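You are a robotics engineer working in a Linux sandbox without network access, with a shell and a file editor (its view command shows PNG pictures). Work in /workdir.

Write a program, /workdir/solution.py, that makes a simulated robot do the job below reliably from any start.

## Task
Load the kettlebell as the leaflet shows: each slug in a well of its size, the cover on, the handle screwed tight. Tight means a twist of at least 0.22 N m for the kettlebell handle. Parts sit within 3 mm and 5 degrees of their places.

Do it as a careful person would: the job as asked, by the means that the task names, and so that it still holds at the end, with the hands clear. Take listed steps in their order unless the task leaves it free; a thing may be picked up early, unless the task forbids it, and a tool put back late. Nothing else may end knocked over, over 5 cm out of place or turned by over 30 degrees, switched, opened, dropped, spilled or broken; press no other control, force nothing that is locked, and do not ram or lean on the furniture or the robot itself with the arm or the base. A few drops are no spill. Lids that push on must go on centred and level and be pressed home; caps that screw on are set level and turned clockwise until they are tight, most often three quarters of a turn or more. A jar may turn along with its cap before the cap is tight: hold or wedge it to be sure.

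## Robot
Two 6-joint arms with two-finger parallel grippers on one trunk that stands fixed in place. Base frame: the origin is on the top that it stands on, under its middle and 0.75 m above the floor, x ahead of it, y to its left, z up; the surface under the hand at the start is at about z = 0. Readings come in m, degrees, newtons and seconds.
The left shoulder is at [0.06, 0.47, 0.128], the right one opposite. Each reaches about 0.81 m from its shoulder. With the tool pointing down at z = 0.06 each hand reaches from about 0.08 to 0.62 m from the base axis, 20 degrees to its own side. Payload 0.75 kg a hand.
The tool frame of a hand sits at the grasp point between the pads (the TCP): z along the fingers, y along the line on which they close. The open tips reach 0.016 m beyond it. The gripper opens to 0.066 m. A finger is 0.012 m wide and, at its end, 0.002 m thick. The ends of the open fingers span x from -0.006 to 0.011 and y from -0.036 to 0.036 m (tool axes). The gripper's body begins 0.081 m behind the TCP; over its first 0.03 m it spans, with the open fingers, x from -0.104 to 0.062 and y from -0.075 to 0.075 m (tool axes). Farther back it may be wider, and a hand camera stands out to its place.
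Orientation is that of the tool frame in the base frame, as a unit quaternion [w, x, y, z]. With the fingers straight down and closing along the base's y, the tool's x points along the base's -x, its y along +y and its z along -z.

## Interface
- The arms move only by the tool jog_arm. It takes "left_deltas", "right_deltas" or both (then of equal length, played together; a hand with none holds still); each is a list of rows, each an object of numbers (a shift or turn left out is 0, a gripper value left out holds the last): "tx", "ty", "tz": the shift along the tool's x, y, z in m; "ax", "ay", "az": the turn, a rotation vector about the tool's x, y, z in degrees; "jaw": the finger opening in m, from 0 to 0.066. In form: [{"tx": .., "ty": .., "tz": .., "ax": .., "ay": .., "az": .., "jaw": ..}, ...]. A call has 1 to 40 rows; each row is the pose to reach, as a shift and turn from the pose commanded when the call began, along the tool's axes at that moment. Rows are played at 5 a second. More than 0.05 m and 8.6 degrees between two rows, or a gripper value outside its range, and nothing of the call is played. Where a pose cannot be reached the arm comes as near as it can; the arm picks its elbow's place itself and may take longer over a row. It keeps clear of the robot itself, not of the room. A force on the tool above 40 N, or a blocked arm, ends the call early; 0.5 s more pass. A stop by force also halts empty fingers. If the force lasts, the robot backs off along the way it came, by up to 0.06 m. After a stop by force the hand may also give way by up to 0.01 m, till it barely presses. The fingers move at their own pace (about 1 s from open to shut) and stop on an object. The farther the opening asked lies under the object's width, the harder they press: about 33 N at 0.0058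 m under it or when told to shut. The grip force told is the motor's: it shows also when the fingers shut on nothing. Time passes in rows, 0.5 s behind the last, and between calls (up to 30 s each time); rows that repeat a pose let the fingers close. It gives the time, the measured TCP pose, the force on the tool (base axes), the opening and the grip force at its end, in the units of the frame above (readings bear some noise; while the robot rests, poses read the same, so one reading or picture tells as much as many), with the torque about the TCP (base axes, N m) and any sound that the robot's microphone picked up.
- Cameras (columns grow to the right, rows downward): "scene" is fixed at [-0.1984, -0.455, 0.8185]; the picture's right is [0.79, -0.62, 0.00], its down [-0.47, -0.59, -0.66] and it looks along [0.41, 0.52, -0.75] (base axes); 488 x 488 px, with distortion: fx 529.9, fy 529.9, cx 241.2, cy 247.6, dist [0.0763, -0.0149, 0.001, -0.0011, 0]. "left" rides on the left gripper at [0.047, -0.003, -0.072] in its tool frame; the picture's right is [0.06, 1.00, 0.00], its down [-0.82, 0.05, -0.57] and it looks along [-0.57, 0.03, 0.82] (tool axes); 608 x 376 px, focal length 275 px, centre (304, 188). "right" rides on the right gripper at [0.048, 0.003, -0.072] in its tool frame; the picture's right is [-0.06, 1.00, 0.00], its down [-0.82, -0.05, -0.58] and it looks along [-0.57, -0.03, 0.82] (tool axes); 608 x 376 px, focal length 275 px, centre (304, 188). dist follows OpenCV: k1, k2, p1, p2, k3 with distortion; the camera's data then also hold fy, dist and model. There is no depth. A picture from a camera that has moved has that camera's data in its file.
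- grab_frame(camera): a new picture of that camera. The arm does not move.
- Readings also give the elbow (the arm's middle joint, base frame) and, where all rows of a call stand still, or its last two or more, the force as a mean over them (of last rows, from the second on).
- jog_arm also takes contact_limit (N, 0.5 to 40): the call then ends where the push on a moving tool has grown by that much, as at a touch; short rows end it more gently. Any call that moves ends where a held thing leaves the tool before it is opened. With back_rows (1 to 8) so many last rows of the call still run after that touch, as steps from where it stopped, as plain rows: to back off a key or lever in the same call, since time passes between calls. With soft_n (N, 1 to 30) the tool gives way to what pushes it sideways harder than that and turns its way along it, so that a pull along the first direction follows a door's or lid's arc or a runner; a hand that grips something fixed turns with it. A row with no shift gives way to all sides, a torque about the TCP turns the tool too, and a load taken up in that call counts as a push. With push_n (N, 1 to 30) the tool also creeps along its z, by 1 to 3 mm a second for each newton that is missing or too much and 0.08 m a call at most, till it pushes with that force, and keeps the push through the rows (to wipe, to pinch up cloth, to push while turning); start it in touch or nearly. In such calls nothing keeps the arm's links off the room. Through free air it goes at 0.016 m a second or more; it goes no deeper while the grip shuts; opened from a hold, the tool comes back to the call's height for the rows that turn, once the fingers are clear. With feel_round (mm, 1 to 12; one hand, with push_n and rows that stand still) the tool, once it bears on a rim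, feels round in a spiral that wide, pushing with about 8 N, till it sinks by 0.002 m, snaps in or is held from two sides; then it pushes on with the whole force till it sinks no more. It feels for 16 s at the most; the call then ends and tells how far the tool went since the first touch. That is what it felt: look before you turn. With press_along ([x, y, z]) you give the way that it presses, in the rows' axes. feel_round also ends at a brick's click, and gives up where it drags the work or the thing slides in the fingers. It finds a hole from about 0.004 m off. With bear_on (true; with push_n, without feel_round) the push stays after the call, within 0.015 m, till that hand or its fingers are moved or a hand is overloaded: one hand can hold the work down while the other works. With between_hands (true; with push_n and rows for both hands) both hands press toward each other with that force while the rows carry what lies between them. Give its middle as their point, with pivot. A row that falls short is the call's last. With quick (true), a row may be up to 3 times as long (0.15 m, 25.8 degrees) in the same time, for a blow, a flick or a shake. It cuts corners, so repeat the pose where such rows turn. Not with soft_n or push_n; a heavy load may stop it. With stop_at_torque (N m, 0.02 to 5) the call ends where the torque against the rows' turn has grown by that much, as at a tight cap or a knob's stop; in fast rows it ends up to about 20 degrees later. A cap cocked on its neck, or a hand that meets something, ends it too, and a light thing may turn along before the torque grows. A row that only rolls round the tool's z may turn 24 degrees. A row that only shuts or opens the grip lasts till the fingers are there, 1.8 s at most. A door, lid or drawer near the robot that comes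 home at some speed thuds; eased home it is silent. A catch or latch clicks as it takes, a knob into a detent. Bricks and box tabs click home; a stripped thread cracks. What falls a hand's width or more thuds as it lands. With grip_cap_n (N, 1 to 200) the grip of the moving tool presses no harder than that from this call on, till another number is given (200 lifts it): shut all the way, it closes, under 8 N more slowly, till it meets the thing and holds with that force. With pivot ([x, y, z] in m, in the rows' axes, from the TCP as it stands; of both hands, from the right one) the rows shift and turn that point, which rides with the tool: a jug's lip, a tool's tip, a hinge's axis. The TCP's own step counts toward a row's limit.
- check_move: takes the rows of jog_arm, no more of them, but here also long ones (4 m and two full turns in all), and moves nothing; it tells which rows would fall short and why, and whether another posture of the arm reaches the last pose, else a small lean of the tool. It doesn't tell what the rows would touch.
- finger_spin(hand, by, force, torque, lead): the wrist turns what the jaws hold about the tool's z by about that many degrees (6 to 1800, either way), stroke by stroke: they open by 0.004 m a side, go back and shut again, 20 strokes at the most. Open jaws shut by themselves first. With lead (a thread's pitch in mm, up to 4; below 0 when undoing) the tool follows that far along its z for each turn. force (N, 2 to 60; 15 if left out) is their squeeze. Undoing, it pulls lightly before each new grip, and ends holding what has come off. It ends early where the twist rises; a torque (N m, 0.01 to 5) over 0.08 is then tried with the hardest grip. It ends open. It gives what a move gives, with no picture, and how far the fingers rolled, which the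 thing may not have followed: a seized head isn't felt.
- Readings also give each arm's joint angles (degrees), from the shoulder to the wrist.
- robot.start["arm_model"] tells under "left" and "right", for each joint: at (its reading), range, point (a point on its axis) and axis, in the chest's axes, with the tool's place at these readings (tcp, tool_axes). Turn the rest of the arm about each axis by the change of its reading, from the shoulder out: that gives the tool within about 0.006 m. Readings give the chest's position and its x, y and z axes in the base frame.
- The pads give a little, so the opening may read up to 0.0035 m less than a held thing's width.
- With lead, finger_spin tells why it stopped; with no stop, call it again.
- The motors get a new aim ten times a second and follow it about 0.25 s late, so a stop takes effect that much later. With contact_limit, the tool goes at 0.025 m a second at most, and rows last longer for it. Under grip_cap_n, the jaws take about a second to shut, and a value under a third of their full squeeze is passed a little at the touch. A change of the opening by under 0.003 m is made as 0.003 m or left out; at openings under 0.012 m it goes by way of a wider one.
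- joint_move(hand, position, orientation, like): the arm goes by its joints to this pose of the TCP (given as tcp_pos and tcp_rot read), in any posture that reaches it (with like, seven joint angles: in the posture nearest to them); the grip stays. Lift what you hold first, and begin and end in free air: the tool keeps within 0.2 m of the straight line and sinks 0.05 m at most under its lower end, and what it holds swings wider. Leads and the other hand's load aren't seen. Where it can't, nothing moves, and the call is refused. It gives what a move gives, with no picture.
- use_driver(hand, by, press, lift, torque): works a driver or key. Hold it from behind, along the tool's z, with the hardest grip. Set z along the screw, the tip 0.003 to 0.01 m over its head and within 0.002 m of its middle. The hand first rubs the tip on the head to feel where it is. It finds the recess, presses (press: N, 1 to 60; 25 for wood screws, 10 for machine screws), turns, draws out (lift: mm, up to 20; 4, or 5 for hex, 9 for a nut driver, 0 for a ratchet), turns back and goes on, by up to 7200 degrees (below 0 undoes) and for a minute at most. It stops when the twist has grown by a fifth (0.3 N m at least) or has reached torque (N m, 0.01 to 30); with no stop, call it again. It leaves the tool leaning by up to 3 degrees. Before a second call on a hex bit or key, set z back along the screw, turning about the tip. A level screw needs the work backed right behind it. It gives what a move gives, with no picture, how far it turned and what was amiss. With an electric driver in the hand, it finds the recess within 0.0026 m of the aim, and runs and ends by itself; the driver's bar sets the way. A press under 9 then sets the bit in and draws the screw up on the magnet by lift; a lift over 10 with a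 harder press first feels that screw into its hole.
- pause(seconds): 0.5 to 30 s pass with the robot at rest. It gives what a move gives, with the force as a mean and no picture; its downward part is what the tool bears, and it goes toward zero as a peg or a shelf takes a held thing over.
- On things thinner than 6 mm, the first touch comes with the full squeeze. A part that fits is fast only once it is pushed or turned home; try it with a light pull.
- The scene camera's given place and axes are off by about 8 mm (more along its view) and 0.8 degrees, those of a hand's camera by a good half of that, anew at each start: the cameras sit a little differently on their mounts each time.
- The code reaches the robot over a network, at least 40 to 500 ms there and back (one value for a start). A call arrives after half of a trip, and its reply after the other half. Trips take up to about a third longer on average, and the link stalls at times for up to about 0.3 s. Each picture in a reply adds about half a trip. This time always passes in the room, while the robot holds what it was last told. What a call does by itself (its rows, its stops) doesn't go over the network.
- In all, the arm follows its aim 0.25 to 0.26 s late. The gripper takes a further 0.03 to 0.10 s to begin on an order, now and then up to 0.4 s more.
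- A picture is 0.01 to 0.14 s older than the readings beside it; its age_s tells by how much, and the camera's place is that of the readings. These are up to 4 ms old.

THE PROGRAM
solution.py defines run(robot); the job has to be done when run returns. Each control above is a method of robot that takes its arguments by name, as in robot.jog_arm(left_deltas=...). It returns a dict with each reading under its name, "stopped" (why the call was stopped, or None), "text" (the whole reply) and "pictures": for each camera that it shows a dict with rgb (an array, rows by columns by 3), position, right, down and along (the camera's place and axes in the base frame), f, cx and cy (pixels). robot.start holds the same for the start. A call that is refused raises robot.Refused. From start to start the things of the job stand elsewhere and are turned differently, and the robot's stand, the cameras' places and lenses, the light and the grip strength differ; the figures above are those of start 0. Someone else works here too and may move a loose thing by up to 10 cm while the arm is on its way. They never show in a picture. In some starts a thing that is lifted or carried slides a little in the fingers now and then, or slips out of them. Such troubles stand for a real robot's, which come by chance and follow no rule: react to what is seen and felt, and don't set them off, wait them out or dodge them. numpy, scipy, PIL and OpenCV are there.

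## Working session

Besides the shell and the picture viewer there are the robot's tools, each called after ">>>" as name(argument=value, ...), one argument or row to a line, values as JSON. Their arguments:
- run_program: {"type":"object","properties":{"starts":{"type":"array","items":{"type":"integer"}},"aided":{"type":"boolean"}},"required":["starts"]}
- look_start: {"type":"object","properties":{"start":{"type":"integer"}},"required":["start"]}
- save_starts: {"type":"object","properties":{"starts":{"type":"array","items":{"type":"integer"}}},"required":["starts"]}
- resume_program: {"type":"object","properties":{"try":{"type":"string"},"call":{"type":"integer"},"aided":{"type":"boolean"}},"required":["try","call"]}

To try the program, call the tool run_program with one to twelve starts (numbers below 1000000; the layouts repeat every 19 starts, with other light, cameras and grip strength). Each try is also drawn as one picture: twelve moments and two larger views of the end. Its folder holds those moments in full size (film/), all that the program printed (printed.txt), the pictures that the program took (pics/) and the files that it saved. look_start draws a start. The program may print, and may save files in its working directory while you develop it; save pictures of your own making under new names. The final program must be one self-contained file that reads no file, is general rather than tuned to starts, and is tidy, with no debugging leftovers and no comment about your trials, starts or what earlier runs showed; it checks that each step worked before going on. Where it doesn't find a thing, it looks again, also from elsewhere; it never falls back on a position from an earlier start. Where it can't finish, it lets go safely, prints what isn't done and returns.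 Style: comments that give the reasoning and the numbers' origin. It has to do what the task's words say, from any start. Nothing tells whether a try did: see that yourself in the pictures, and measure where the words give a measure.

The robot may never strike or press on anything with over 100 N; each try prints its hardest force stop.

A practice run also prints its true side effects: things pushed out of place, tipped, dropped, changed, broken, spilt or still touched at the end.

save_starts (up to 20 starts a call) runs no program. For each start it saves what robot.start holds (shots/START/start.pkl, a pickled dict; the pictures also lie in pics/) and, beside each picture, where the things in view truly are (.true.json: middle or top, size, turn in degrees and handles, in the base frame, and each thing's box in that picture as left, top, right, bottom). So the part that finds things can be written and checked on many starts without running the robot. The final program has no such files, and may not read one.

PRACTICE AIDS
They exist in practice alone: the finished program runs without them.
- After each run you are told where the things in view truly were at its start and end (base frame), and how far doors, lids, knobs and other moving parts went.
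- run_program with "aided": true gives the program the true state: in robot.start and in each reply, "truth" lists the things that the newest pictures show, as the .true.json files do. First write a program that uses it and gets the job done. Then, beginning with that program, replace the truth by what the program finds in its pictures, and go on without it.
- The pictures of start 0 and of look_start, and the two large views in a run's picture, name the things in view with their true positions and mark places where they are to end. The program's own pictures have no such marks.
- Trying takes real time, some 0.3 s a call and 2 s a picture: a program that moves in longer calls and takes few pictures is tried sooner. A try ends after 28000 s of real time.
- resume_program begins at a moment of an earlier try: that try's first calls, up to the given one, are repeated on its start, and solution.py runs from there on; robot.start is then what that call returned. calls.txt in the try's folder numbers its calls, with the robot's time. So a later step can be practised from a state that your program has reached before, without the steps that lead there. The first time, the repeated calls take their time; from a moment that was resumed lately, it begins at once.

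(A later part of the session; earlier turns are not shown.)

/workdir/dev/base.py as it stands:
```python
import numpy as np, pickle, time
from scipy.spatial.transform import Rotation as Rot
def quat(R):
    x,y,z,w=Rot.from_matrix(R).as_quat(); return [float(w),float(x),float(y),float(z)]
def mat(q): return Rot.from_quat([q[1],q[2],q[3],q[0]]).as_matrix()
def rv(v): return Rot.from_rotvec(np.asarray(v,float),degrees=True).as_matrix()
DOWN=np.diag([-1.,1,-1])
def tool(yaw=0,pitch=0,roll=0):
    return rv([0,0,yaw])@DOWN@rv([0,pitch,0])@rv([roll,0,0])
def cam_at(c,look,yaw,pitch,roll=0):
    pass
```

```bash
cd /workdir && cat src/10_geometry.py src/20_things.py
```

```text
import copy
import itertools

import cv2
import numpy as np
from scipy.spatial.transform import Rotation

MM = 0.001
DEG = np.pi / 180
X, Y, Z = np.eye(3)


class Trouble(Exception):
    """A step did not work; the text says what was seen or felt."""


# ---------------------------------------------------------------- geometry

def norm(v):
    return np.linalg.norm(v, axis=-1)


def unit(v):
    return v / (norm(v)[..., None] + 1e-12)


def turn(vector):
    """Rotation matrix of a rotation vector (radians)."""
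    return cv2.Rodrigues(np.asarray(vector, float))[0]


def turn_vector(matrix):
    return Rotation.from_matrix(matrix).as_rotvec()


def heading(angle):
    """Level unit vector(s) at this angle from x."""
    return np.stack([np.cos(angle), np.sin(angle), np.zeros_like(angle)], -1)


def frame(z, x):
    """Axes with the given z, and x as near to the given one as can be."""
    z = unit(z)
    y = unit(np.cross(z, x))
    return np.column_stack([np.cross(y, z), y, z])


def swing(a, b):
    """The shortest rotation that takes direction a to direction b."""
    axis = np.cross(a, b)
    return turn(unit(axis) * np.arctan2(norm(axis), a @ b))


class Pose:
    """Axes R and origin p. `a @ b` chains poses, `a @ points` maps points out."""

    def __init__(self, R=np.eye(3), p=np.zeros(3)):
        self.R, self.p = np.array(R, float), np.array(p, float)

    def __matmul__(self, other):
        if isinstance(other, Pose):
            return Pose(self.R @ other.R, self.R @ other.p + self.p)
        return np.asarray(other) @ self.R.T + self.p

    @property
    def axis(self):
        return self.R[:, 2]

    @property
    def tilt(self):
        return np.arccos(np.clip(self.R[2, 2], -1, 1))

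    def inverse(self):
        return Pose(self.R.T, -self.p @ self.R)

    def local(self, points):
        return (points - self.p) @ self.R

    def shifted(self, shift):
        return Pose(self.R, self.p + shift)

    def stepped(self, step):
        """Turned by step[:3] and shifted by step[3:], both in its own axes."""
        return self @ Pose(turn(step[:3]), step[3:])

    def step_to(self, other):
        change = self.inverse() @ other
        return np.r_[turn_vector(change.R), change.p]


def level(x, y, z, yaw=0.0):
    return Pose(turn(yaw * Z), [x, y, z])


def slack(turns, shifts):
    """Standard deviations of a pose, from degrees and millimetres."""
    return np.r_[np.ones(3) * turns * DEG, np.ones(3) * shifts * MM] + 1e-7


def cylinder_distance(points, radius, bottom, top):
    side = np.hypot(points[..., 0], points[..., 1]) - radius
    end = np.maximum(bottom - points[..., 2], points[..., 2] - top)
    return np.hypot(np.maximum(side, 0), np.maximum(end, 0)) + np.minimum(np.maximum(side, end), 0)


def box_distance(points, low, high):
    beyond = np.maximum(np.asarray(low) - points, points - np.asarray(high))
    return norm(np.maximum(beyond, 0)) + np.minimum(beyond.max(-1), 0)


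def path_distance(points, path):
    """Distance to a line drawn through the points of `path`."""
    run = np.diff(path, axis=0)
    offset = points[..., None, :] - path[:-1]
    share = np.clip((offset * run).sum(-1) / (run * run).sum(-1), 0, 1)
    return norm(offset - share[..., None] * run).min(-1)


def lathe_distance(points, profile):
    """Distance (never too large) to a convex turned shape; profile: (r, z), bottom up."""
    normal = unit(np.diff(profile, axis=0)[:, ::-1] * [1, -1])
    flat = np.stack([np.hypot(points[..., 0], points[..., 1]), points[..., 2]], -1)
    sides = (flat @ normal.T - (normal * profile[:-1]).sum(1)).max(-1)
    return np.maximum(sides, np.maximum(profile[0, 1] - flat[..., 1], flat[..., 1] - profile[-1, 1]))


# An outline is a list of pieces (points, normals). Each normal is that of the
# plane through the eye that grazes the shape at the point; it points outward.

def crease(start, end, outward, eye, count):
    points = np.linspace(start, end, count)
    normals = unit(np.cross(np.subtract(end, start), points - eye))
    return points, normals * np.sign(normals @ outward)[:, None]


def rim(centre, radius, eye, count):
    radial = heading(np.arange(count) * 2 * np.pi / count)
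    points = np.asarray(centre) + radius * radial
    normals = unit(np.cross(np.cross(Z, radial), points - eye))
    return points, normals * np.sign((normals * radial).sum(1))[:, None]


def flanks(radius, bottom, top, eye, count):
    """The two side lines of a cylinder round z."""
    spread = np.arccos(radius / max(norm(eye[:2]), radius))
    normals = np.repeat(heading(np.arctan2(eye[1], eye[0]) + np.array([-spread, spread])), count, 0)
    return radius * normals + np.tile(np.linspace(bottom, top, count), 2)[:, None] * Z, normals


def lathe_outline(profile, eye, count):
    """Where a rounded turned shape passes from facing the eye to facing away."""
    radial = heading(np.arange(count) * 2 * np.pi / count)[:, None]
    normal = unit(np.gradient(profile, axis=0)[:, ::-1] * [1, -1])
    points = profile[:, :1] * radial + profile[:, 1:] * Z
    normals = normal[:, :1] * radial + normal[:, 1:] * Z
    facing = (normals * (eye - points)).sum(-1)
    i, j = np.nonzero(facing[:, :-1] * facing[:, 1:] < 0)
    share = (facing[i, j] / (facing[i, j] - facing[i, j + 1]))[:, None]
    return tuple(a[i, j] + share * (a[i, j + 1] - a[i, j]) for a in (points, normals))


# ---------------------------------------------------------------- the things
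# Sizes were measured from calibrated pictures of the parts.

BOARD_TOP = 12 * MM

# How the colour changes across an edge, from a thing outward (weights on R, G, B).
ANY = np.zeros(3)
BRIGHTER = unit(np.array([1.0, 1.0, 1.0]))
TO_TEAL = unit(np.array([0.0, 1.0, 1.0]))
FROM_TEAL = unit(np.array([2.0, -1.0, -1.0]))
TO_WOOD = unit(np.array([0.6, -0.1, -1.0]))


class Thing:
    """A rigid shape: `shape` gives distances to it, `edges` its outline."""
    name = ""
    reach = 1.0  # no part lies farther than this from its origin

    def __init__(self, pose=None):
        self.pose = pose

    def distance(self, points):
        return self.shape(self.pose.local(points))

    def outline(self, view):
        """Points, normals and colour changes of its edges, in its own frame."""
        pieces = self.edges(self.pose.local(view.camera.p), view)
        return (np.vstack([piece[0] for piece, _ in pieces]),
                np.vstack([piece[1] for piece, _ in pieces]),
                np.vstack([np.tile(tone, (len(piece[0]), 1)) for piece, tone in pieces]))


class Fingers(Thing):
    """Both fingers in the tool frame; seen only to find the camera's true mount."""
    # Straight silhouette edges of the +y finger, y counted from its pad:
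    # the outer back, the tip, and the inner lower edge, each with its outward way.
    LINES = [(np.array([8.6, 3.1, 13.2]), np.array([17.0, 21.4, -27.7]), X, 20),
             (np.array([6.3, 0.0, 16.0]), np.array([-0.3, 0.0, 16.0]), -Y, 6),
             (np.array([-2.8, 0.3, 12.7]), np.array([-24.3, 6.3, -46.7]), -Y, 24)]
    # Corners of one finger, its rounded root included; they bound what it hides.
    HULLS = [np.array([[8.0, 2, 16], [8, 0, 16], [-2, 0, 16], [-28, 7, -56], [-28, 36, -56],
                       [19, 25, -36], [19, 5, -36]]),
             np.array([[x, y, z] for y in (5, 34) for x, z in ((18, -32), (25, -40), (28, -52), (10, -60))])]

    def shape(self, points):
        return np.ones(points.shape[:-1])

    def edges(self, eye, view):
        return [(crease(*((point * MM + view.opening / 2 * Y) * side for point in (start, end)),
                        outward * side, eye, count), BRIGHTER)
                for side in np.array([[1, 1, 1], [1, -1, 1]])
                for start, end, outward, count in self.LINES]


class Board(Thing):
    """Origin: the middle of its top face; x across it, toward the leaflet."""
    name = "board"
    HALF = np.array([130, 260]) * MM

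    def shape(self, points):
        return box_distance(points, [*-self.HALF, -BOARD_TOP], [*self.HALF, 0])

    def edges(self, eye, view):
        pieces = []
        for out, along, count in ((X, Y, 40), (-X, Y, 40), (Y, X, 20), (-Y, X, 20)):
            middle, half = out * np.r_[self.HALF, 0], 0.97 * along * np.r_[self.HALF, 0]
            # Where the eye sees the board's side, the wood begins at that side's foot.
            if (eye - middle) @ out > 0:
                middle = middle - BOARD_TOP * Z
            pieces.append((crease(middle - half, middle + half, out, eye, count), TO_WOOD))
        return pieces


class Body(Thing):
    """Origin: the middle of its top face."""
    name = "body"
    reach = 0.1
    HEIGHT = 85.5 * MM  # of the top face over the table
    LIP = 56 * MM
    STUD_RADIUS, STUD_TOP = 4.8 * MM, 52.5 * MM
    WELLS = 38 * MM * heading((18 + 72 * np.arange(5)) * DEG)
    WELL_RADII = np.array([12, 14.5, 12, 14.5, 14.5]) * MM
    PROFILE = np.array([[40, -73.5], [50, -65], [58, -55], [64, -43], [67.5, -30], [68, -22],
                        [67, -14], [64, -5]]) * MM

    def __init__(self, pose=None):
        super().__init__(pose)
        self.filled = {}  # well number -> the slug in it

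    def shape(self, points):
        return np.minimum.reduce([lathe_distance(points, self.PROFILE),
                                  cylinder_distance(points, self.LIP, -0.02, 0),
                                  cylinder_distance(points, self.STUD_RADIUS, 0, self.STUD_TOP)])

    def edges(self, eye, view):
        wells = [(rim(self.WELLS[i], self.WELL_RADII[i], eye, 24), TO_TEAL)
                 for i in range(5) if i not in self.filled]
        return wells + [(rim(0 * Z, self.LIP, eye, 48), ANY)]


class Slug(Thing):
    """Origin: its middle; z along it."""
    reach = 0.04
    HALF = 34 * MM
    BEVEL = 0.7 * MM
    RADII = {"steel": 13.9 * MM, "brass": 11.4 * MM}

    def __init__(self, metal, pose=None):
        super().__init__(pose)
        self.metal, self.name, self.radius = metal, metal + " slug", self.RADII[metal]

    def shape(self, points):
        return cylinder_distance(points, self.radius, -self.HALF, self.HALF)

    def edges(self, eye, view):
        ends = [rim(end * (self.HALF - self.BEVEL / 2) * Z, self.radius - self.BEVEL / 3, eye, 24)
                for end in (-1, 1)]
        sides = flanks(self.radius, 0.003 - self.HALF, self.HALF - 0.003, eye, 14)
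        return [(piece, ANY) for piece in ends + [sides]]


class Cover(Thing):
    """Origin: the middle of its lower rim."""
    name = "cover"
    reach = 0.07
    BOSS_RADIUS, BOSS_FOOT, TOP, BORE = 19 * MM, 35 * MM, 46 * MM, 5.5 * MM
    PROFILE = np.array([[63.5, 0], [64, 6], [63.5, 12], [61.5, 19], [57, 26], [50, 31], [40, 34],
                        [20, 35.5]]) * MM

    def shape(self, points):
        return np.minimum(lathe_distance(points, self.PROFILE),
                          cylinder_distance(points, self.BOSS_RADIUS, 0, self.TOP))

    def edges(self, eye, view):
        foot = rim(0 * Z, self.PROFILE[0, 0], eye, 48)
        return [(lathe_outline(self.PROFILE, eye, 48), FROM_TEAL), (foot, FROM_TEAL),
                (rim(self.TOP * Z, self.BORE, eye, 12), TO_TEAL),
                (rim(self.TOP * Z, self.BOSS_RADIUS, eye, 24), ANY)]


class Handle(Thing):
    """Origin: the middle of the hub's underside; z toward the bar, x along the bar."""
    name = "handle"
    reach = 0.15
    TUBE, HUB_RADIUS, HUB_TOP, BORE = 11 * MM, 20 * MM, 28 * MM, 5.5 * MM
    BAR = 113 * MM  # height of the bar's middle line
    # The tube's middle line (x, z), from the hub round to the middle of the bar.
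    HALF_LOOP = np.array([[20, 16], [35, 20], [48, 28], [58, 45], [66, 68], [69.5, 88],
                          [65, 104], [52, 112], [30, 113], [0, 113]]) * MM

    @property
    def loop(self):
        half = np.insert(self.HALF_LOOP, 1, 0, axis=1)
        return np.vstack([half, (half * [-1, 1, 1])[-2::-1]])

    def shape(self, points):
        return np.minimum(path_distance(points, self.loop) - self.TUBE,
                          cylinder_distance(points, self.HUB_RADIUS, 0, self.HUB_TOP))

    def edges(self, eye, view):
        loop = self.loop
        middles = np.vstack([loop[:-1] + share * np.diff(loop, axis=0) for share in (0.25, 0.75)])
        along = np.tile(unit(np.diff(loop, axis=0)), (2, 1))
        toward = eye - middles
        toward -= along * (toward * along).sum(1)[:, None]
        sine = self.TUBE / np.maximum(norm(toward), self.TUBE)[:, None]
        aside = np.cross(along, unit(toward)) * np.sqrt(1 - sine ** 2)
        normals = np.vstack([sine * unit(toward) + aside, sine * unit(toward) - aside])
        pieces = [(np.tile(middles, (2, 1)) + self.TUBE * normals, normals),
                  flanks(self.HUB_RADIUS, 0.003, self.HUB_TOP - 0.003, eye, 5),
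                  rim(0 * Z, self.HUB_RADIUS, eye, 24), rim(self.HUB_TOP * Z, self.HUB_RADIUS, eye, 24)]
        return [(piece, BRIGHTER) for piece in pieces]
```

```bash
cd /workdir && cat src/30_arm_model.py src/40_vision.py
```

```text
# ---------------------------------------------------------------- the arms' geometry

def about(axis, angles):
    """Rotation matrices about y (1) or z (2), for any array of angles."""
    c, s, o = np.cos(angles), np.sin(angles), np.zeros_like(angles)
    rows = [c, o, s, o, o + 1, o, -s, o, c] if axis == 1 else [c, -s, o, s, c, o, o, o, o + 1]
    return np.stack(rows, -1).reshape(np.shape(angles) + (3, 3))


class Linkage:
    """One arm's links, and how its true tool pose differs from the one that is read."""

    # Joint limits (radians) with room for the soft joints' lag. The elbow stays
    # bent and the wrist stays off its singular, straight pose.
    LOW = np.array([-150, -90, 31, -160, 20, -168]) * DEG
    HIGH = np.array([150, 64, 160, 160, 120, 168]) * DEG
    # What calibration finds, by the spread that each part has: joint zeros,
    # give under gravity (per N m, joints 2 to 5), the foot's pose, the hand's pose.
    SPREAD = np.r_[np.array([1, 0.7, 0.7, 4, 2, 3]) * DEG, np.array([0.3, 0.3, 0.5, 0.5]) * DEG,
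                   slack(0.3, 5), slack(0.2, 0.5)]

    def __init__(self, model, chest):
        points = np.array(model["point"]) + chest
        self.shoulder = points[1]
        self.upper = norm(points[3] - points[1])
        self.fore = norm(points[5] - points[3])
        self.hand = norm(model["tcp"] + chest - points[5])
        self.sense = np.sign(model["axis"][0][2])  # the two arms count their rolls oppositely
        upper = points[3] - points[1]
        azimuth = self.sense * model["at"][0] * DEG
        self.crook = np.arctan2(upper @ heading(azimuth), upper[2]) - model["at"][1] * DEG
        self.error = np.zeros(len(self.SPREAD))

    def frames(self, q):
        """Tool axes, then elbow, wrist and TCP, for joint angles q (..., 6)."""
        waist = about(2, self.sense * q[..., 0])
        fore = waist @ about(1, q[..., 1] + q[..., 2])
        R = fore @ about(2, self.sense * q[..., 3]) @ about(1, q[..., 4]) @ about(2, self.sense * q[..., 5])
        elbow = self.shoulder + self.upper * (waist @ about(1, q[..., 1] + self.crook))[..., 2]
        wrist = elbow + self.fore * fore[..., 2]
        return R, elbow, wrist, wrist + self.hand * R[..., 2]

    def forward(self, q):
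        R, _, _, tcp = self.frames(q)
        return Pose(R, tcp)

    def angles(self, R, p):
        """Joint angles (elbow up) for tool axes R and TCP p, limits unchecked."""
        wrist = p - self.hand * R[..., 2] - self.shoulder
        azimuth = np.arctan2(wrist[..., 1], wrist[..., 0])
        cosine = (norm(wrist) ** 2 - self.upper ** 2 - self.fore ** 2) / (2 * self.upper * self.fore)
        bend = np.arccos(np.clip(cosine, -1, 1))
        lean = (np.arctan2(norm(wrist[..., :2]), wrist[..., 2])
                - np.arctan2(self.fore * np.sin(bend), self.upper + self.fore * np.cos(bend)))
        M = np.swapaxes(about(2, azimuth) @ about(1, lean + bend), -1, -2) @ R
        return np.stack([self.sense * azimuth, lean - self.crook, bend + self.crook,
                         self.sense * np.arctan2(M[..., 1, 2], M[..., 0, 2]),
                         np.arccos(np.clip(M[..., 2, 2], -1, 1)),
                         self.sense * np.arctan2(M[..., 2, 1], -M[..., 2, 0])], -1)

    def room(self, q):
        """The least angle left to any joint limit; negative outside them."""
        return np.minimum(q - self.LOW, self.HIGH - q).min(-1)

    def true_pose(self, q, error=None):
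        """Where the tool really is when the motors read q."""
        error = self.error if error is None else error
        R, elbow, wrist, _ = self.frames(q)
        # Weights (N) of the upper arm, the forearm and the hand, at their middles.
        loads = [(8, (self.shoulder + elbow) / 2), (7, (elbow + wrist) / 2), (7, wrist + 0.08 * R[:, 2])]
        across = heading(self.sense * q[0] + np.pi / 2)
        roll = self.sense * unit(wrist - elbow)
        pitch = turn(roll * q[3]) @ across
        torques = [axis @ sum(np.cross(middle - joint, -weight * Z) for weight, middle in loads[first:])
                   for axis, joint, first in ((across, self.shoulder, 0), (across, elbow, 1),
                                              (roll, wrist, 2), (pitch, wrist, 2))]
        pose = self.forward(q + error[:6] + np.r_[0, error[6:10] * torques, 0]).stepped(error[16:])
        foot = Pose(p=self.shoulder)
        return foot.stepped(error[10:16]) @ foot.inverse() @ pose

    def angles_for(self, pose):
        """The readings at which the tool really has this pose."""
        aim = pose
        for _ in range(5):
            q = self.angles(aim.R, aim.p)
            aim = self.forward(q) @ self.true_pose(q).inverse() @ pose
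        return self.angles(aim.R, aim.p)


# ---------------------------------------------------------------- pictures and edge fitting

def camera_pose(picture):
    u, _, v = np.linalg.svd(np.column_stack([picture["right"], picture["down"], picture["along"]]))
    return Pose(u @ v, picture["position"])


class View:
    """A hand camera's picture with the arm's state when it was taken."""

    def __init__(self, arm, picture, opening):
        self.arm, self.opening = arm, opening
        self.rgb = cv2.GaussianBlur(picture["rgb"].astype(np.float32), (0, 0), 0.6)
        self.focal, self.centre = picture["f"], np.array([picture["cx"], picture["cy"]])
        self.size = np.array(self.rgb.shape[1::-1])
        # The camera's pose is given with more digits than the TCP's.
        read = camera_pose(picture) @ arm.given_mount.inverse()
        self.q = arm.links.angles(read.R, read.p)
        self.wobble = np.zeros(6)  # the tool's departure from the arm's model in this picture
        self.hidden = np.zeros(self.rgb.shape[:2], bool)
        self.place()

    def place(self):
        self.tool = self.arm.links.true_pose(self.q).stepped(self.wobble)
        self.camera = self.tool @ self.arm.mount

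    def mask_fingers(self):
        mask = np.zeros(self.rgb.shape[:2], np.uint8)
        for hull, side in itertools.product(Fingers.HULLS, (1, -1)):
            pixels, _ = self.project(self.tool @ ((hull * MM + self.opening / 2 * Y) * [1, side, 1]))
            cv2.fillConvexPoly(mask, cv2.convexHull(np.round(pixels).astype(np.int32)), 1)
        self.hidden = cv2.dilate(mask, np.ones((7, 7), np.uint8)) > 0

    def project(self, points):
        local = self.camera.local(points)
        depth = np.maximum(local[..., 2], 1e-3)
        return self.focal * local[..., :2] / depth[..., None] + self.centre, depth

    def cells(self, pixels):
        """Row and column indices of the pixels, kept inside the picture."""
        return (np.clip(pixels[..., 1], 0, self.size[1] - 1).astype(np.intp),
                np.clip(pixels[..., 0], 0, self.size[0] - 1).astype(np.intp))

    def shows(self, pixels):
        inside = ((pixels > 3) & (pixels < self.size - 3)).all(-1)
        return inside & ~self.hidden[self.cells(pixels)]

    def sample(self, pixels):
        """Colours at an array (a, b, 2) of pixels; a pixel's middle lies at +0.5."""
        return cv2.remap(self.rgb, (pixels - 0.5).astype(np.float32), None, cv2.INTER_CUBIC,
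                         borderMode=cv2.BORDER_REPLICATE)

    def unblocked(self, points, solids):
        """Whether the sight lines to the points pass all the solids."""
        steps = np.cumsum(np.linspace(2, 13, 20)) * MM
        toward = self.camera.p - points
        line = points[:, None] + np.minimum(steps, norm(toward)[:, None])[..., None] * unit(toward)[:, None]
        free = np.ones(len(points), bool)
        for solid in solids:
            near = free & (norm(line - solid.pose.p).min(1) < solid.reach)
            if near.any():
                free[near] = solid.distance(line[near]).min(1) > -0.5 * MM
        return free


class Edges:
    """A thing's visible outline in one view, matched to the edges that the picture has."""

    FAINTEST = 2.5  # grey levels per pixel; the cameras' grain stays under this

    def __init__(self, thing, view, solids, span):
        self.thing, self.view = thing, view
        local, normals, tones = thing.outline(view)
        points = thing.pose @ local
        pixels, _ = view.project(points)
        keep = view.shows(pixels)
        keep[keep] = view.unblocked(points[keep], {thing, *solids})
        self.local, self.normals = local[keep], normals[keep] @ thing.pose.R.T
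        across = self.normals @ view.camera.R[:, :2]
        self.across, self.gain = unit(across), view.focal / (norm(across) + 1e-9)
        self.found, self.strength = self.search(pixels[keep], tones[keep], span)

    def search(self, pixels, tones, span):
        """The best edge within `span` pixels across the outline, to a fraction of a pixel."""
        if not len(pixels):
            return pixels, np.zeros(0)
        offsets = np.arange(-span - 1, span + 1.01, 0.5)
        line = pixels[:, None] + offsets[:, None] * self.across[:, None]
        along = self.across[:, None, ::-1] * [1, -1]
        colours = sum(self.view.sample(line + k * along) for k in (-1.2, 0, 1.2)) / 3
        change = colours[:, 2:] - colours[:, :-2]
        slope = np.where(tones.any(1)[:, None], (change * tones[:, None]).sum(-1), norm(change))
        inner = slope[:, 1:-1]
        peaks = (inner >= slope[:, 2:]) & (inner > slope[:, :-2]) & self.view.shows(line[:, 2:-2])
        # Of several edges the nearer one counts for more.
        merit = np.where(peaks, inner * np.exp(-(offsets[2:-2] / span) ** 2), 0)
        best, rows = merit.argmax(1), np.arange(len(pixels))
        a, b, c = (slope[rows, best + k] for k in range(3))
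        offset = offsets[best + 2] + 0.25 * np.clip((a - c) / np.minimum(a - 2 * b + c, -1e-6), -1, 1)
        return pixels + offset[:, None] * self.across, np.where(merit.max(1) > 0, b, 0)

    def misses(self):
        """Pixels from the found edges to the outline, and their change per metre of a point's shift."""
        pixels, depth = self.view.project(self.thing.pose @ self.local)
        return ((pixels - self.found) * self.across).sum(1), self.normals * (self.gain / depth)[:, None]

    def matched(self, within=1.0):
        return (np.abs(self.misses()[0]) < within) & (self.strength > self.FAINTEST)


def fit(free, views, spans, fixed=(), solids=(), wobble=None, calibrate=False):
    """Move things until their outlines lie on the pictures' edges.

    free: {thing: how far its pose may stray (see `slack`)}. The outlines of
    `fixed` things count too, while `solids` only hide. With `wobble` each view
    may depart that far from its arm's model; with `calibrate` the models are
    fitted as well. `spans` are the search widths, coarse to fine. Returns the
    last round's Edges.
    """
    spreads = dict(free)
    if wobble is not None:
        spreads.update({view: wobble for view in views})
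    if calibrate:
        spreads.update({view.arm.links: Linkage.SPREAD for view in views})
    ends = np.cumsum([len(spread) for spread in spreads.values()])
    columns = {key: slice(end - len(spreads[key]), end) for key, end in zip(spreads, ends)}
    scale = np.concatenate(list(spreads.values()))
    origins = {thing: thing.pose for thing in free}
    state = np.concatenate([np.zeros(6) if key in free else key.wobble if key in views else key.error
                            for key in spreads])
    everything = {*free, *fixed, *solids}

    def rates(pose, points, pull):
        return np.hstack([np.cross(points - pose.p, pull) @ pose.R, pull @ pose.R])

    def model_rates(view):
        links, base = view.arm.links, view.arm.links.true_pose(view.q)
        return np.column_stack([base.step_to(links.true_pose(view.q, links.error + nudge)) / 1e-5
                                for nudge in 1e-5 * np.eye(len(links.error))])

    chains = {view: model_rates(view) for view in views} if calibrate else {}
    for span in spans:
        found = [Edges(thing, view, everything, span) for view in views for thing in (*free, *fixed)]
        noise = max(0.4, span / 4)
        for _ in range(3):
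            matrix, vector = np.diag(scale ** -2.0), state / scale ** 2
            for edges in found:
                thing, view = edges.thing, edges.view
                miss, pull = edges.misses()
                points = thing.pose @ edges.local
                rows = np.zeros((len(miss), len(state)))
                if thing in free:
                    rows[:, columns[thing]] = rates(thing.pose, points, pull)
                if view in columns:
                    rows[:, columns[view]] = -rates(view.tool, points, pull)
                if calibrate:
                    rows[:, columns[view.arm.links]] = -rates(view.tool, points, pull) @ chains[view]
                # Faint edges count less, and far-off ones (clutter) hardly at all.
                weight = np.clip(edges.strength / Edges.FAINTEST - 0.7, 0, 3) / 3
                weight = weight / (noise ** 2 + miss ** 2) / (1 + (miss / (3 * noise)) ** 2)
                matrix += rows.T @ (rows * weight[:, None])
                vector += rows.T @ (miss * weight)
            state = state - scale * np.linalg.solve(matrix * np.outer(scale, scale), vector * scale)
            for key, part in columns.items():
                if key in free:
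                    key.pose = origins[key].stepped(state[part])
                elif key in views:
                    key.wobble = state[part]
                else:
                    key.error = state[part]
            if wobble is not None:
                for view in views:
                    view.place()
    return found


def agreement(found, thing=None, view=None):
    """The share of the outline that lies on an edge, and how many points of it show."""
    hits = np.concatenate([[]] + [e.matched() for e in found
                                  if thing in (None, e.thing) and view in (None, e.view)])
    return hits.sum() / max(len(hits), 1), len(hits)
```

```bash
cd /workdir && cat src/50_search.py; cat dev/off.py; cat dev/kin.py; cat solution.py
```

```text
# ---------------------------------------------------------------- finding things

# Things are looked for in front of the trunk, as far as the hands reach.
AREA = np.array([[-0.02, -0.46], [0.62, 0.46]])


def plan_view(view, height, cell):
    """The picture redrawn on the level plane at this height: colours, validity, places."""
    xs, ys = (np.arange(low, high, cell) for low, high in AREA.T)
    places = np.stack(np.broadcast_arrays(xs[:, None], ys, height), -1)
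    pixels, _ = view.project(places)
    return view.sample(pixels), view.shows(pixels), places


def tealness(rgb):
    return (rgb[..., 1] + rgb[..., 2]) / 2 - rgb[..., 0]


def correlate(image, kernel):
    return cv2.filter2D(image.astype(np.float32), -1, kernel.astype(np.float32), borderType=cv2.BORDER_CONSTANT)


def kernel_places(radius, cell):
    steps = np.arange(-int(radius / cell), int(radius / cell) + 1) * cell
    return np.stack(np.broadcast_arrays(steps[:, None], steps, 0.0), -1)


def spot_body(view):
    """Score and pose of the best teal disc with five holes; its turn is known to a fifth."""
    cell = 2 * MM
    rgb, valid, places = plan_view(view, Body.HEIGHT, cell)
    teal = np.clip(tealness(rgb), 0, None) * valid
    teal = np.minimum(teal / max(np.percentile(teal, 99.7), 30), 1)
    spots = kernel_places(Body.LIP, cell)
    best = (0, None)
    for yaw in np.arange(0, 72, 6) * DEG:
        to_well = norm(spots[..., None, :] - level(0, 0, 0, yaw) @ Body.WELLS).min(-1)
        holes, face = to_well < 10 * MM, (to_well > 16 * MM) & (norm(spots) < Body.LIP)
        # Hidden parts count against it, so that half a shape can't pass for the whole.
        score = correlate(teal, face / face.sum()) - correlate(np.where(valid, teal, 0.5), holes / holes.sum())
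        if score.max() > best[0]:
            best = (score.max(), level(*places.reshape(-1, 3)[score.argmax()], yaw))
    return best


def sort_wells(body, views):
    """Turn the body by fifths until its large and small wells lie as in the pictures."""
    def merit(pose):
        body.pose = pose
        found = [Edges(body, view, (), 1.5) for view in views]
        return sum(e.strength[e.matched()].sum() for e in found)

    body.pose = max([body.pose.stepped(np.r_[k * 72 * DEG * Z, 0, 0, 0]) for k in range(5)], key=merit)


def spot_board(views):
    """The pose at which the board's outline best parts grey from wood."""
    cell = 4 * MM
    total, count = 0, 0
    for view in views:
        rgb, valid, places = plan_view(view, BOARD_TOP / 2, cell)
        warmth = (rgb[..., 0] - rgb[..., 2]) / (rgb[..., 0] + rgb[..., 2] + 20)
        valid &= (tealness(rgb) < 25) & (rgb.max(-1) > 70)
        total, count = total + np.clip(warmth, -0.1, 0.35) * valid, count + valid
    seen = count > 0
    warmth = total / np.maximum(count, 1)
    warmth = (warmth - warmth[seen].mean()) * seen
    spots = kernel_places(0.32, cell)
    best = (-np.inf, None)
    for yaw in np.arange(-30, 31, 2) * DEG:
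        beyond = (np.abs(level(0, 0, 0, yaw).local(spots)[..., :2]) - Board.HALF).max(-1)
        score = correlate(warmth, np.sign(beyond) * (np.abs(beyond) < 0.02) - 0.2 * (beyond < 0))
        if score.max() > best[0]:
            best = (score.max(), level(*places.reshape(-1, 3)[score.argmax()][:2], BOARD_TOP, yaw))
    return best[1]


def find_mount(arm, views):
    """Set the camera's true mount from where the fingers appear in it."""
    shown = []
    for opening in {round(view.opening, 2) for view in views}:
        group = [view for view in views if round(view.opening, 2) == opening]
        # The fingers are the one dark thing that stays put from picture to picture.
        steady = copy.copy(group[0])
        steady.rgb = np.minimum(np.percentile([v.rgb for v in group], 70, axis=0), 150).astype(np.float32)
        steady.camera, steady.hidden = arm.given_mount, np.zeros_like(steady.hidden)
        shown.append(steady)
    fingers = Fingers(Pose())
    found = fit({fingers: slack(1, 8)}, shown, (40, 25, 15, 8, 4, 2, 2))
    arm.mount = fingers.pose.inverse() @ arm.given_mount
    for view in views:
        view.place()
        view.mask_fingers()
    return agreement(found)[0]


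def calibrate(views):
    """Fit the arms' models to the body's wells and the board's edges; returns those two."""
    sightings = sorted(((*spot_body(view), view) for view in views), key=lambda s: -s[0])
    if sightings[0][0] < 0.35:
        raise Trouble("the kettlebell's body was not seen")
    body = Body(sightings[0][1])
    anchors = []
    for score, pose, view in sightings:
        # Uncalibrated, a hand's camera misplaces things by a few centimetres.
        if score < 0.35 or norm(pose.p - body.pose.p) > 0.08:
            continue
        fifths = np.round(pose.step_to(body.pose)[2] / (72 * DEG))
        seen = Body(pose.stepped(np.r_[fifths * 72 * DEG * Z, 0, 0, 0]))
        view.wobble = view.tool.step_to(body.pose @ seen.pose.inverse() @ view.tool)
        view.place()
        anchors.append(view)
    fit({}, anchors, (5,), fixed=[body], wobble=slack(4, 20))
    sort_wells(body, anchors)
    flat = slack([0, 0, 10], [30, 30, 0])
    fit({}, anchors, (4, 2), fixed=[body], wobble=slack(4, 20))
    fit({body: flat}, anchors, (3, 2, 2), wobble=slack(0.15, 0.4), calibrate=True)
    for view in views:
        view.place()
    board = Board(spot_board(anchors))
    fit({board: flat}, views, (10, 6), solids=[body])
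    found = fit({body: flat, board: flat}, views, (8, 5, 3, 2, 2), wobble=slack(0.1, 0.3), calibrate=True)
    return body, board, found
import sys; sys.path.insert(0,'/workdir/dev')
from sol import *
import pickle,time
np.set_printoptions(precision=2,suppress=True,linewidth=180)
START=pickle.load(open('/workdir/shots/0/start.pkl','rb'))
class FakeArm:
    def __init__(s,h):
        s.side=h; s.links=Linkage(START['arm_model'][h],np.array(START['chest position']))
        R=Rotation.from_quat(np.roll(START[h+'_tcp_rot'],-1)).as_matrix()
        s.given_mount=s.mount=Pose(R,START[h+'_tcp_pos']).inverse()@camera_pose(START['pictures'][h])
def draw(view,things,solids=(),scale=2,crop=None,gamma=0.7):
    im=cv2.resize((255*(np.clip(view.rgb,0,255)/255)**gamma).astype(np.uint8)[...,::-1],None,fx=scale,fy=scale,interpolation=cv2.INTER_CUBIC)
    allp=[]
    for t in things:
        e=Edges(t,view,list(things)+list(solids),2); u,_=view.project(t.pose@e.local); m=e.matched(); allp.append(u)
        for p,k in zip(u,m): cv2.circle(im,tuple(np.round((p*scale-0.5)*4).astype(int)),4,(0,255,0) if k else (0,0,255),-1,cv2.LINE_AA,2)
    if crop:
        u=np.vstack(allp); c=((u.min(0)+u.max(0))/2*scale) if len(u) else np.array([100,100])
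        im=cv2.getRectSubPix(im,(crop,crop),(float(round(c[0])),float(round(c[1]))))
    return im
def tile(ims,cols,out):
    h=max(i.shape[0] for i in ims); w=max(i.shape[1] for i in ims); S=np.zeros((((len(ims)-1)//cols+1)*h,cols*w,3),np.uint8)
    for k,i in enumerate(ims): S[k//cols*h:k//cols*h+i.shape[0],k%cols*w:k%cols*w+i.shape[1]]=i
    cv2.imwrite(out,S)
def load5(run):
    log=pickle.load(open(f'/workdir/runs/{run}/log.pkl','rb')); arms={h:FakeArm(h) for h in ('left','right')}
    views=[View(arms[l['hand']],l['pic'],l['read'][l['hand']+'_opening']) for l in log[1:] if l['read'][l['hand']+'_opening']>0.01]
    return arms,views,log[0]['truth']
from base import *
def Rz(a):
    c,s=np.cos(a),np.sin(a); return np.array([[c,-s,0],[s,c,0],[0,0,1.]])
def Ry(a):
    c,s=np.cos(a),np.sin(a); return np.array([[c,0,s],[0,1,0],[-s,0,c]])
def fk(h,q):
    s=1 if h=='right' else -1; q=np.radians(q); A=Rz(s*q[0]); B=A@Ry(q[1]); C=A@Ry(q[1]+q[2]); R=C@Rz(s*q[3])@Ry(q[4])@Rz(s*q[5])
    return R,np.array([0.06,-0.47*s,0.128])+B@[0.0596,0,0.3]+C@[0,0,0.3]+R@[0,0,0.1998]
def ik(h,R,p):
    s=1 if h=='right' else -1; d=p-R[:,2]*0.1998-[0.06,-0.47*s,0.128]; az=np.arctan2(d[1],d[0]); r=np.hypot(d[0],d[1])
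    a=np.hypot(0.0596,0.3); al=np.arctan2(0.0596,0.3); c=(d@d-a*a-0.09)/(0.6*a)
    if c>np.cos(np.radians(18)): return None
    g=np.arccos(c); q2=np.arctan2(r,d[2])-np.arctan2(0.3*np.sin(g),a+0.3*c)-al; q3=al+g
    M=(Rz(az)@Ry(q2+q3)).T@R
    q=np.degrees([s*az,q2,q3,s*np.arctan2(M[1,2],M[0,2]),np.arccos(M[2,2]),s*np.arctan2(M[2,1],-M[2,0])])
    if q[4]>122 or q[4]<15 or abs(q[5])>170 or abs(q[3])>165 or q[1]>66: return None
    return q
class A:
    def __init__(s,robot,h):
        s.robot=robot; s.h=h; s.r=robot.start; s.Rc,s.pc=s.read()
    def read(s): return mat(s.r[s.h+'_tcp_rot']),np.array(s.r[s.h+'_tcp_pos'])
    def q(s): return np.delete(s.r[s.h+'_joint angles'],2)
    def rows(s,poses,jaw=None,**k):
        for i in range(0,len(poses),40):
            rows=[]
            for R,p in poses[i:i+40]:
                d=s.Rc.T@(p-s.pc); a=Rot.from_matrix(s.Rc.T@R).as_rotvec(degrees=True)
                rows.append(dict(zip(('tx','ty','tz','ax','ay','az'),map(float,np.r_[d,a]))))
                if jaw is not None: rows[-1]['jaw']=jaw
            s.r=s.robot.jog_arm(**{s.h+'_deltas':rows},**k); s.Rc,s.pc=R,p
            if s.r['stopped']: print('STOP',s.r['stopped'])
        return s.r
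    def goq(s,q1,step=0.035):
        q0=ik(s.h,s.Rc,s.pc); q0=s.q() if q0 is None else q0
        L=np.linalg.norm(fk(s.h,q1)[1]-s.pc); n=int(max(L*1.3/step,np.abs(q1-q0).sum()/7.5,2))+1
        return s.rows([fk(s.h,q0+(q1-q0)*t) for t in np.linspace(0,1,n+1)[1:]])
    def jaw(s,w): return s.rows([(s.Rc,s.pc)],jaw=w)
import sys; sys.path.insert(0,'/workdir/dev')
from kin import *
def run(robot):
    log=[]; mot=[]
    T={t['name']:t for t in robot.start['truth']}
    rng=np.random.default_rng(2)
    arms={h:A(robot,h) for h in ('left','right')}
    def shot(a,tag):
        g=robot.grab_frame(camera=a.h)
        log.append(dict(hand=a.h,tag=tag,read={k:v for k,v in a.r.items() if k not in('pictures','truth')},pic=g['pictures'][a.h],truth=g['truth']))
    park=np.array([5,-10,85,0,100,0.])
    for a in arms.values(): a.goq(park)
    g=robot.grab_frame(camera='scene'); log.append(dict(hand='scene',pic=g['pictures']['scene'],truth=robot.start['truth']))
    b=np.array(T['kettlebell body']['centre'])
    for h,s in (('left',1),('right',-1)):
        a=arms[h]; views=[]
        tg=[b]*7+([(b+np.array(T[n]['centre'])*2)/3 for n in ('kettlebell cover','kettlebell handle') for k in range(4)] if s<0 else [])
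        for c in tg:
            for k in range(300):
                R=rv([0,0,-s*60+rng.uniform(-50,50)])@rv([0,-rng.uniform(0,35),0])@DOWN@rv([0,0,rng.uniform(-160,160)])
                d=R@np.array([-0.22,0,0.97]); cam=np.r_[c[:2],0.07]-d*rng.uniform(0.22,0.3); p=cam-R@np.array([0.047,0,-0.072])
                q=ik(h,R,p)
                if q is not None and p[2]>0.21 and q[2]>38 and q[4]<118 and p[0]>0.13: views.append(q); break
        views.sort(key=lambda q:q[5])
        for k,q in enumerate(views):
            a.goq(q); a.rows([(a.Rc,a.pc)]); shot(a,'view')
        q=ik(h,tool(-s*50),np.array([b[0],0.15*s,0.25])); a.goq(q)
        for w in (0.066,0.044,0.022,0.0):
            a.jaw(w); shot(a,'finger')
        a.jaw(0.066)
        if h=='left':
            q=ik(h,tool(-s*50),np.array([b[0]-0.03,0.08*s,0.19])); a.goq(q)
            for j in range(6):
                for d in (0,2,1,0.25,0.25,-0.25,-0.25,-0.5,-0.5,-0.5,-0.5,-0.5,-1):
                    q=q.copy(); q[j]+=d*(0.5 if j<3 else 1); a.rows([fk(h,q)]); mot.append((j,d,q,ik(h,*a.read()),a.q(),a.r[h+'_ft_force']))
        a.goq(park)
    pickle.dump(log,open('log.pkl','wb')); pickle.dump(mot,open('mot.pkl','wb'))
```

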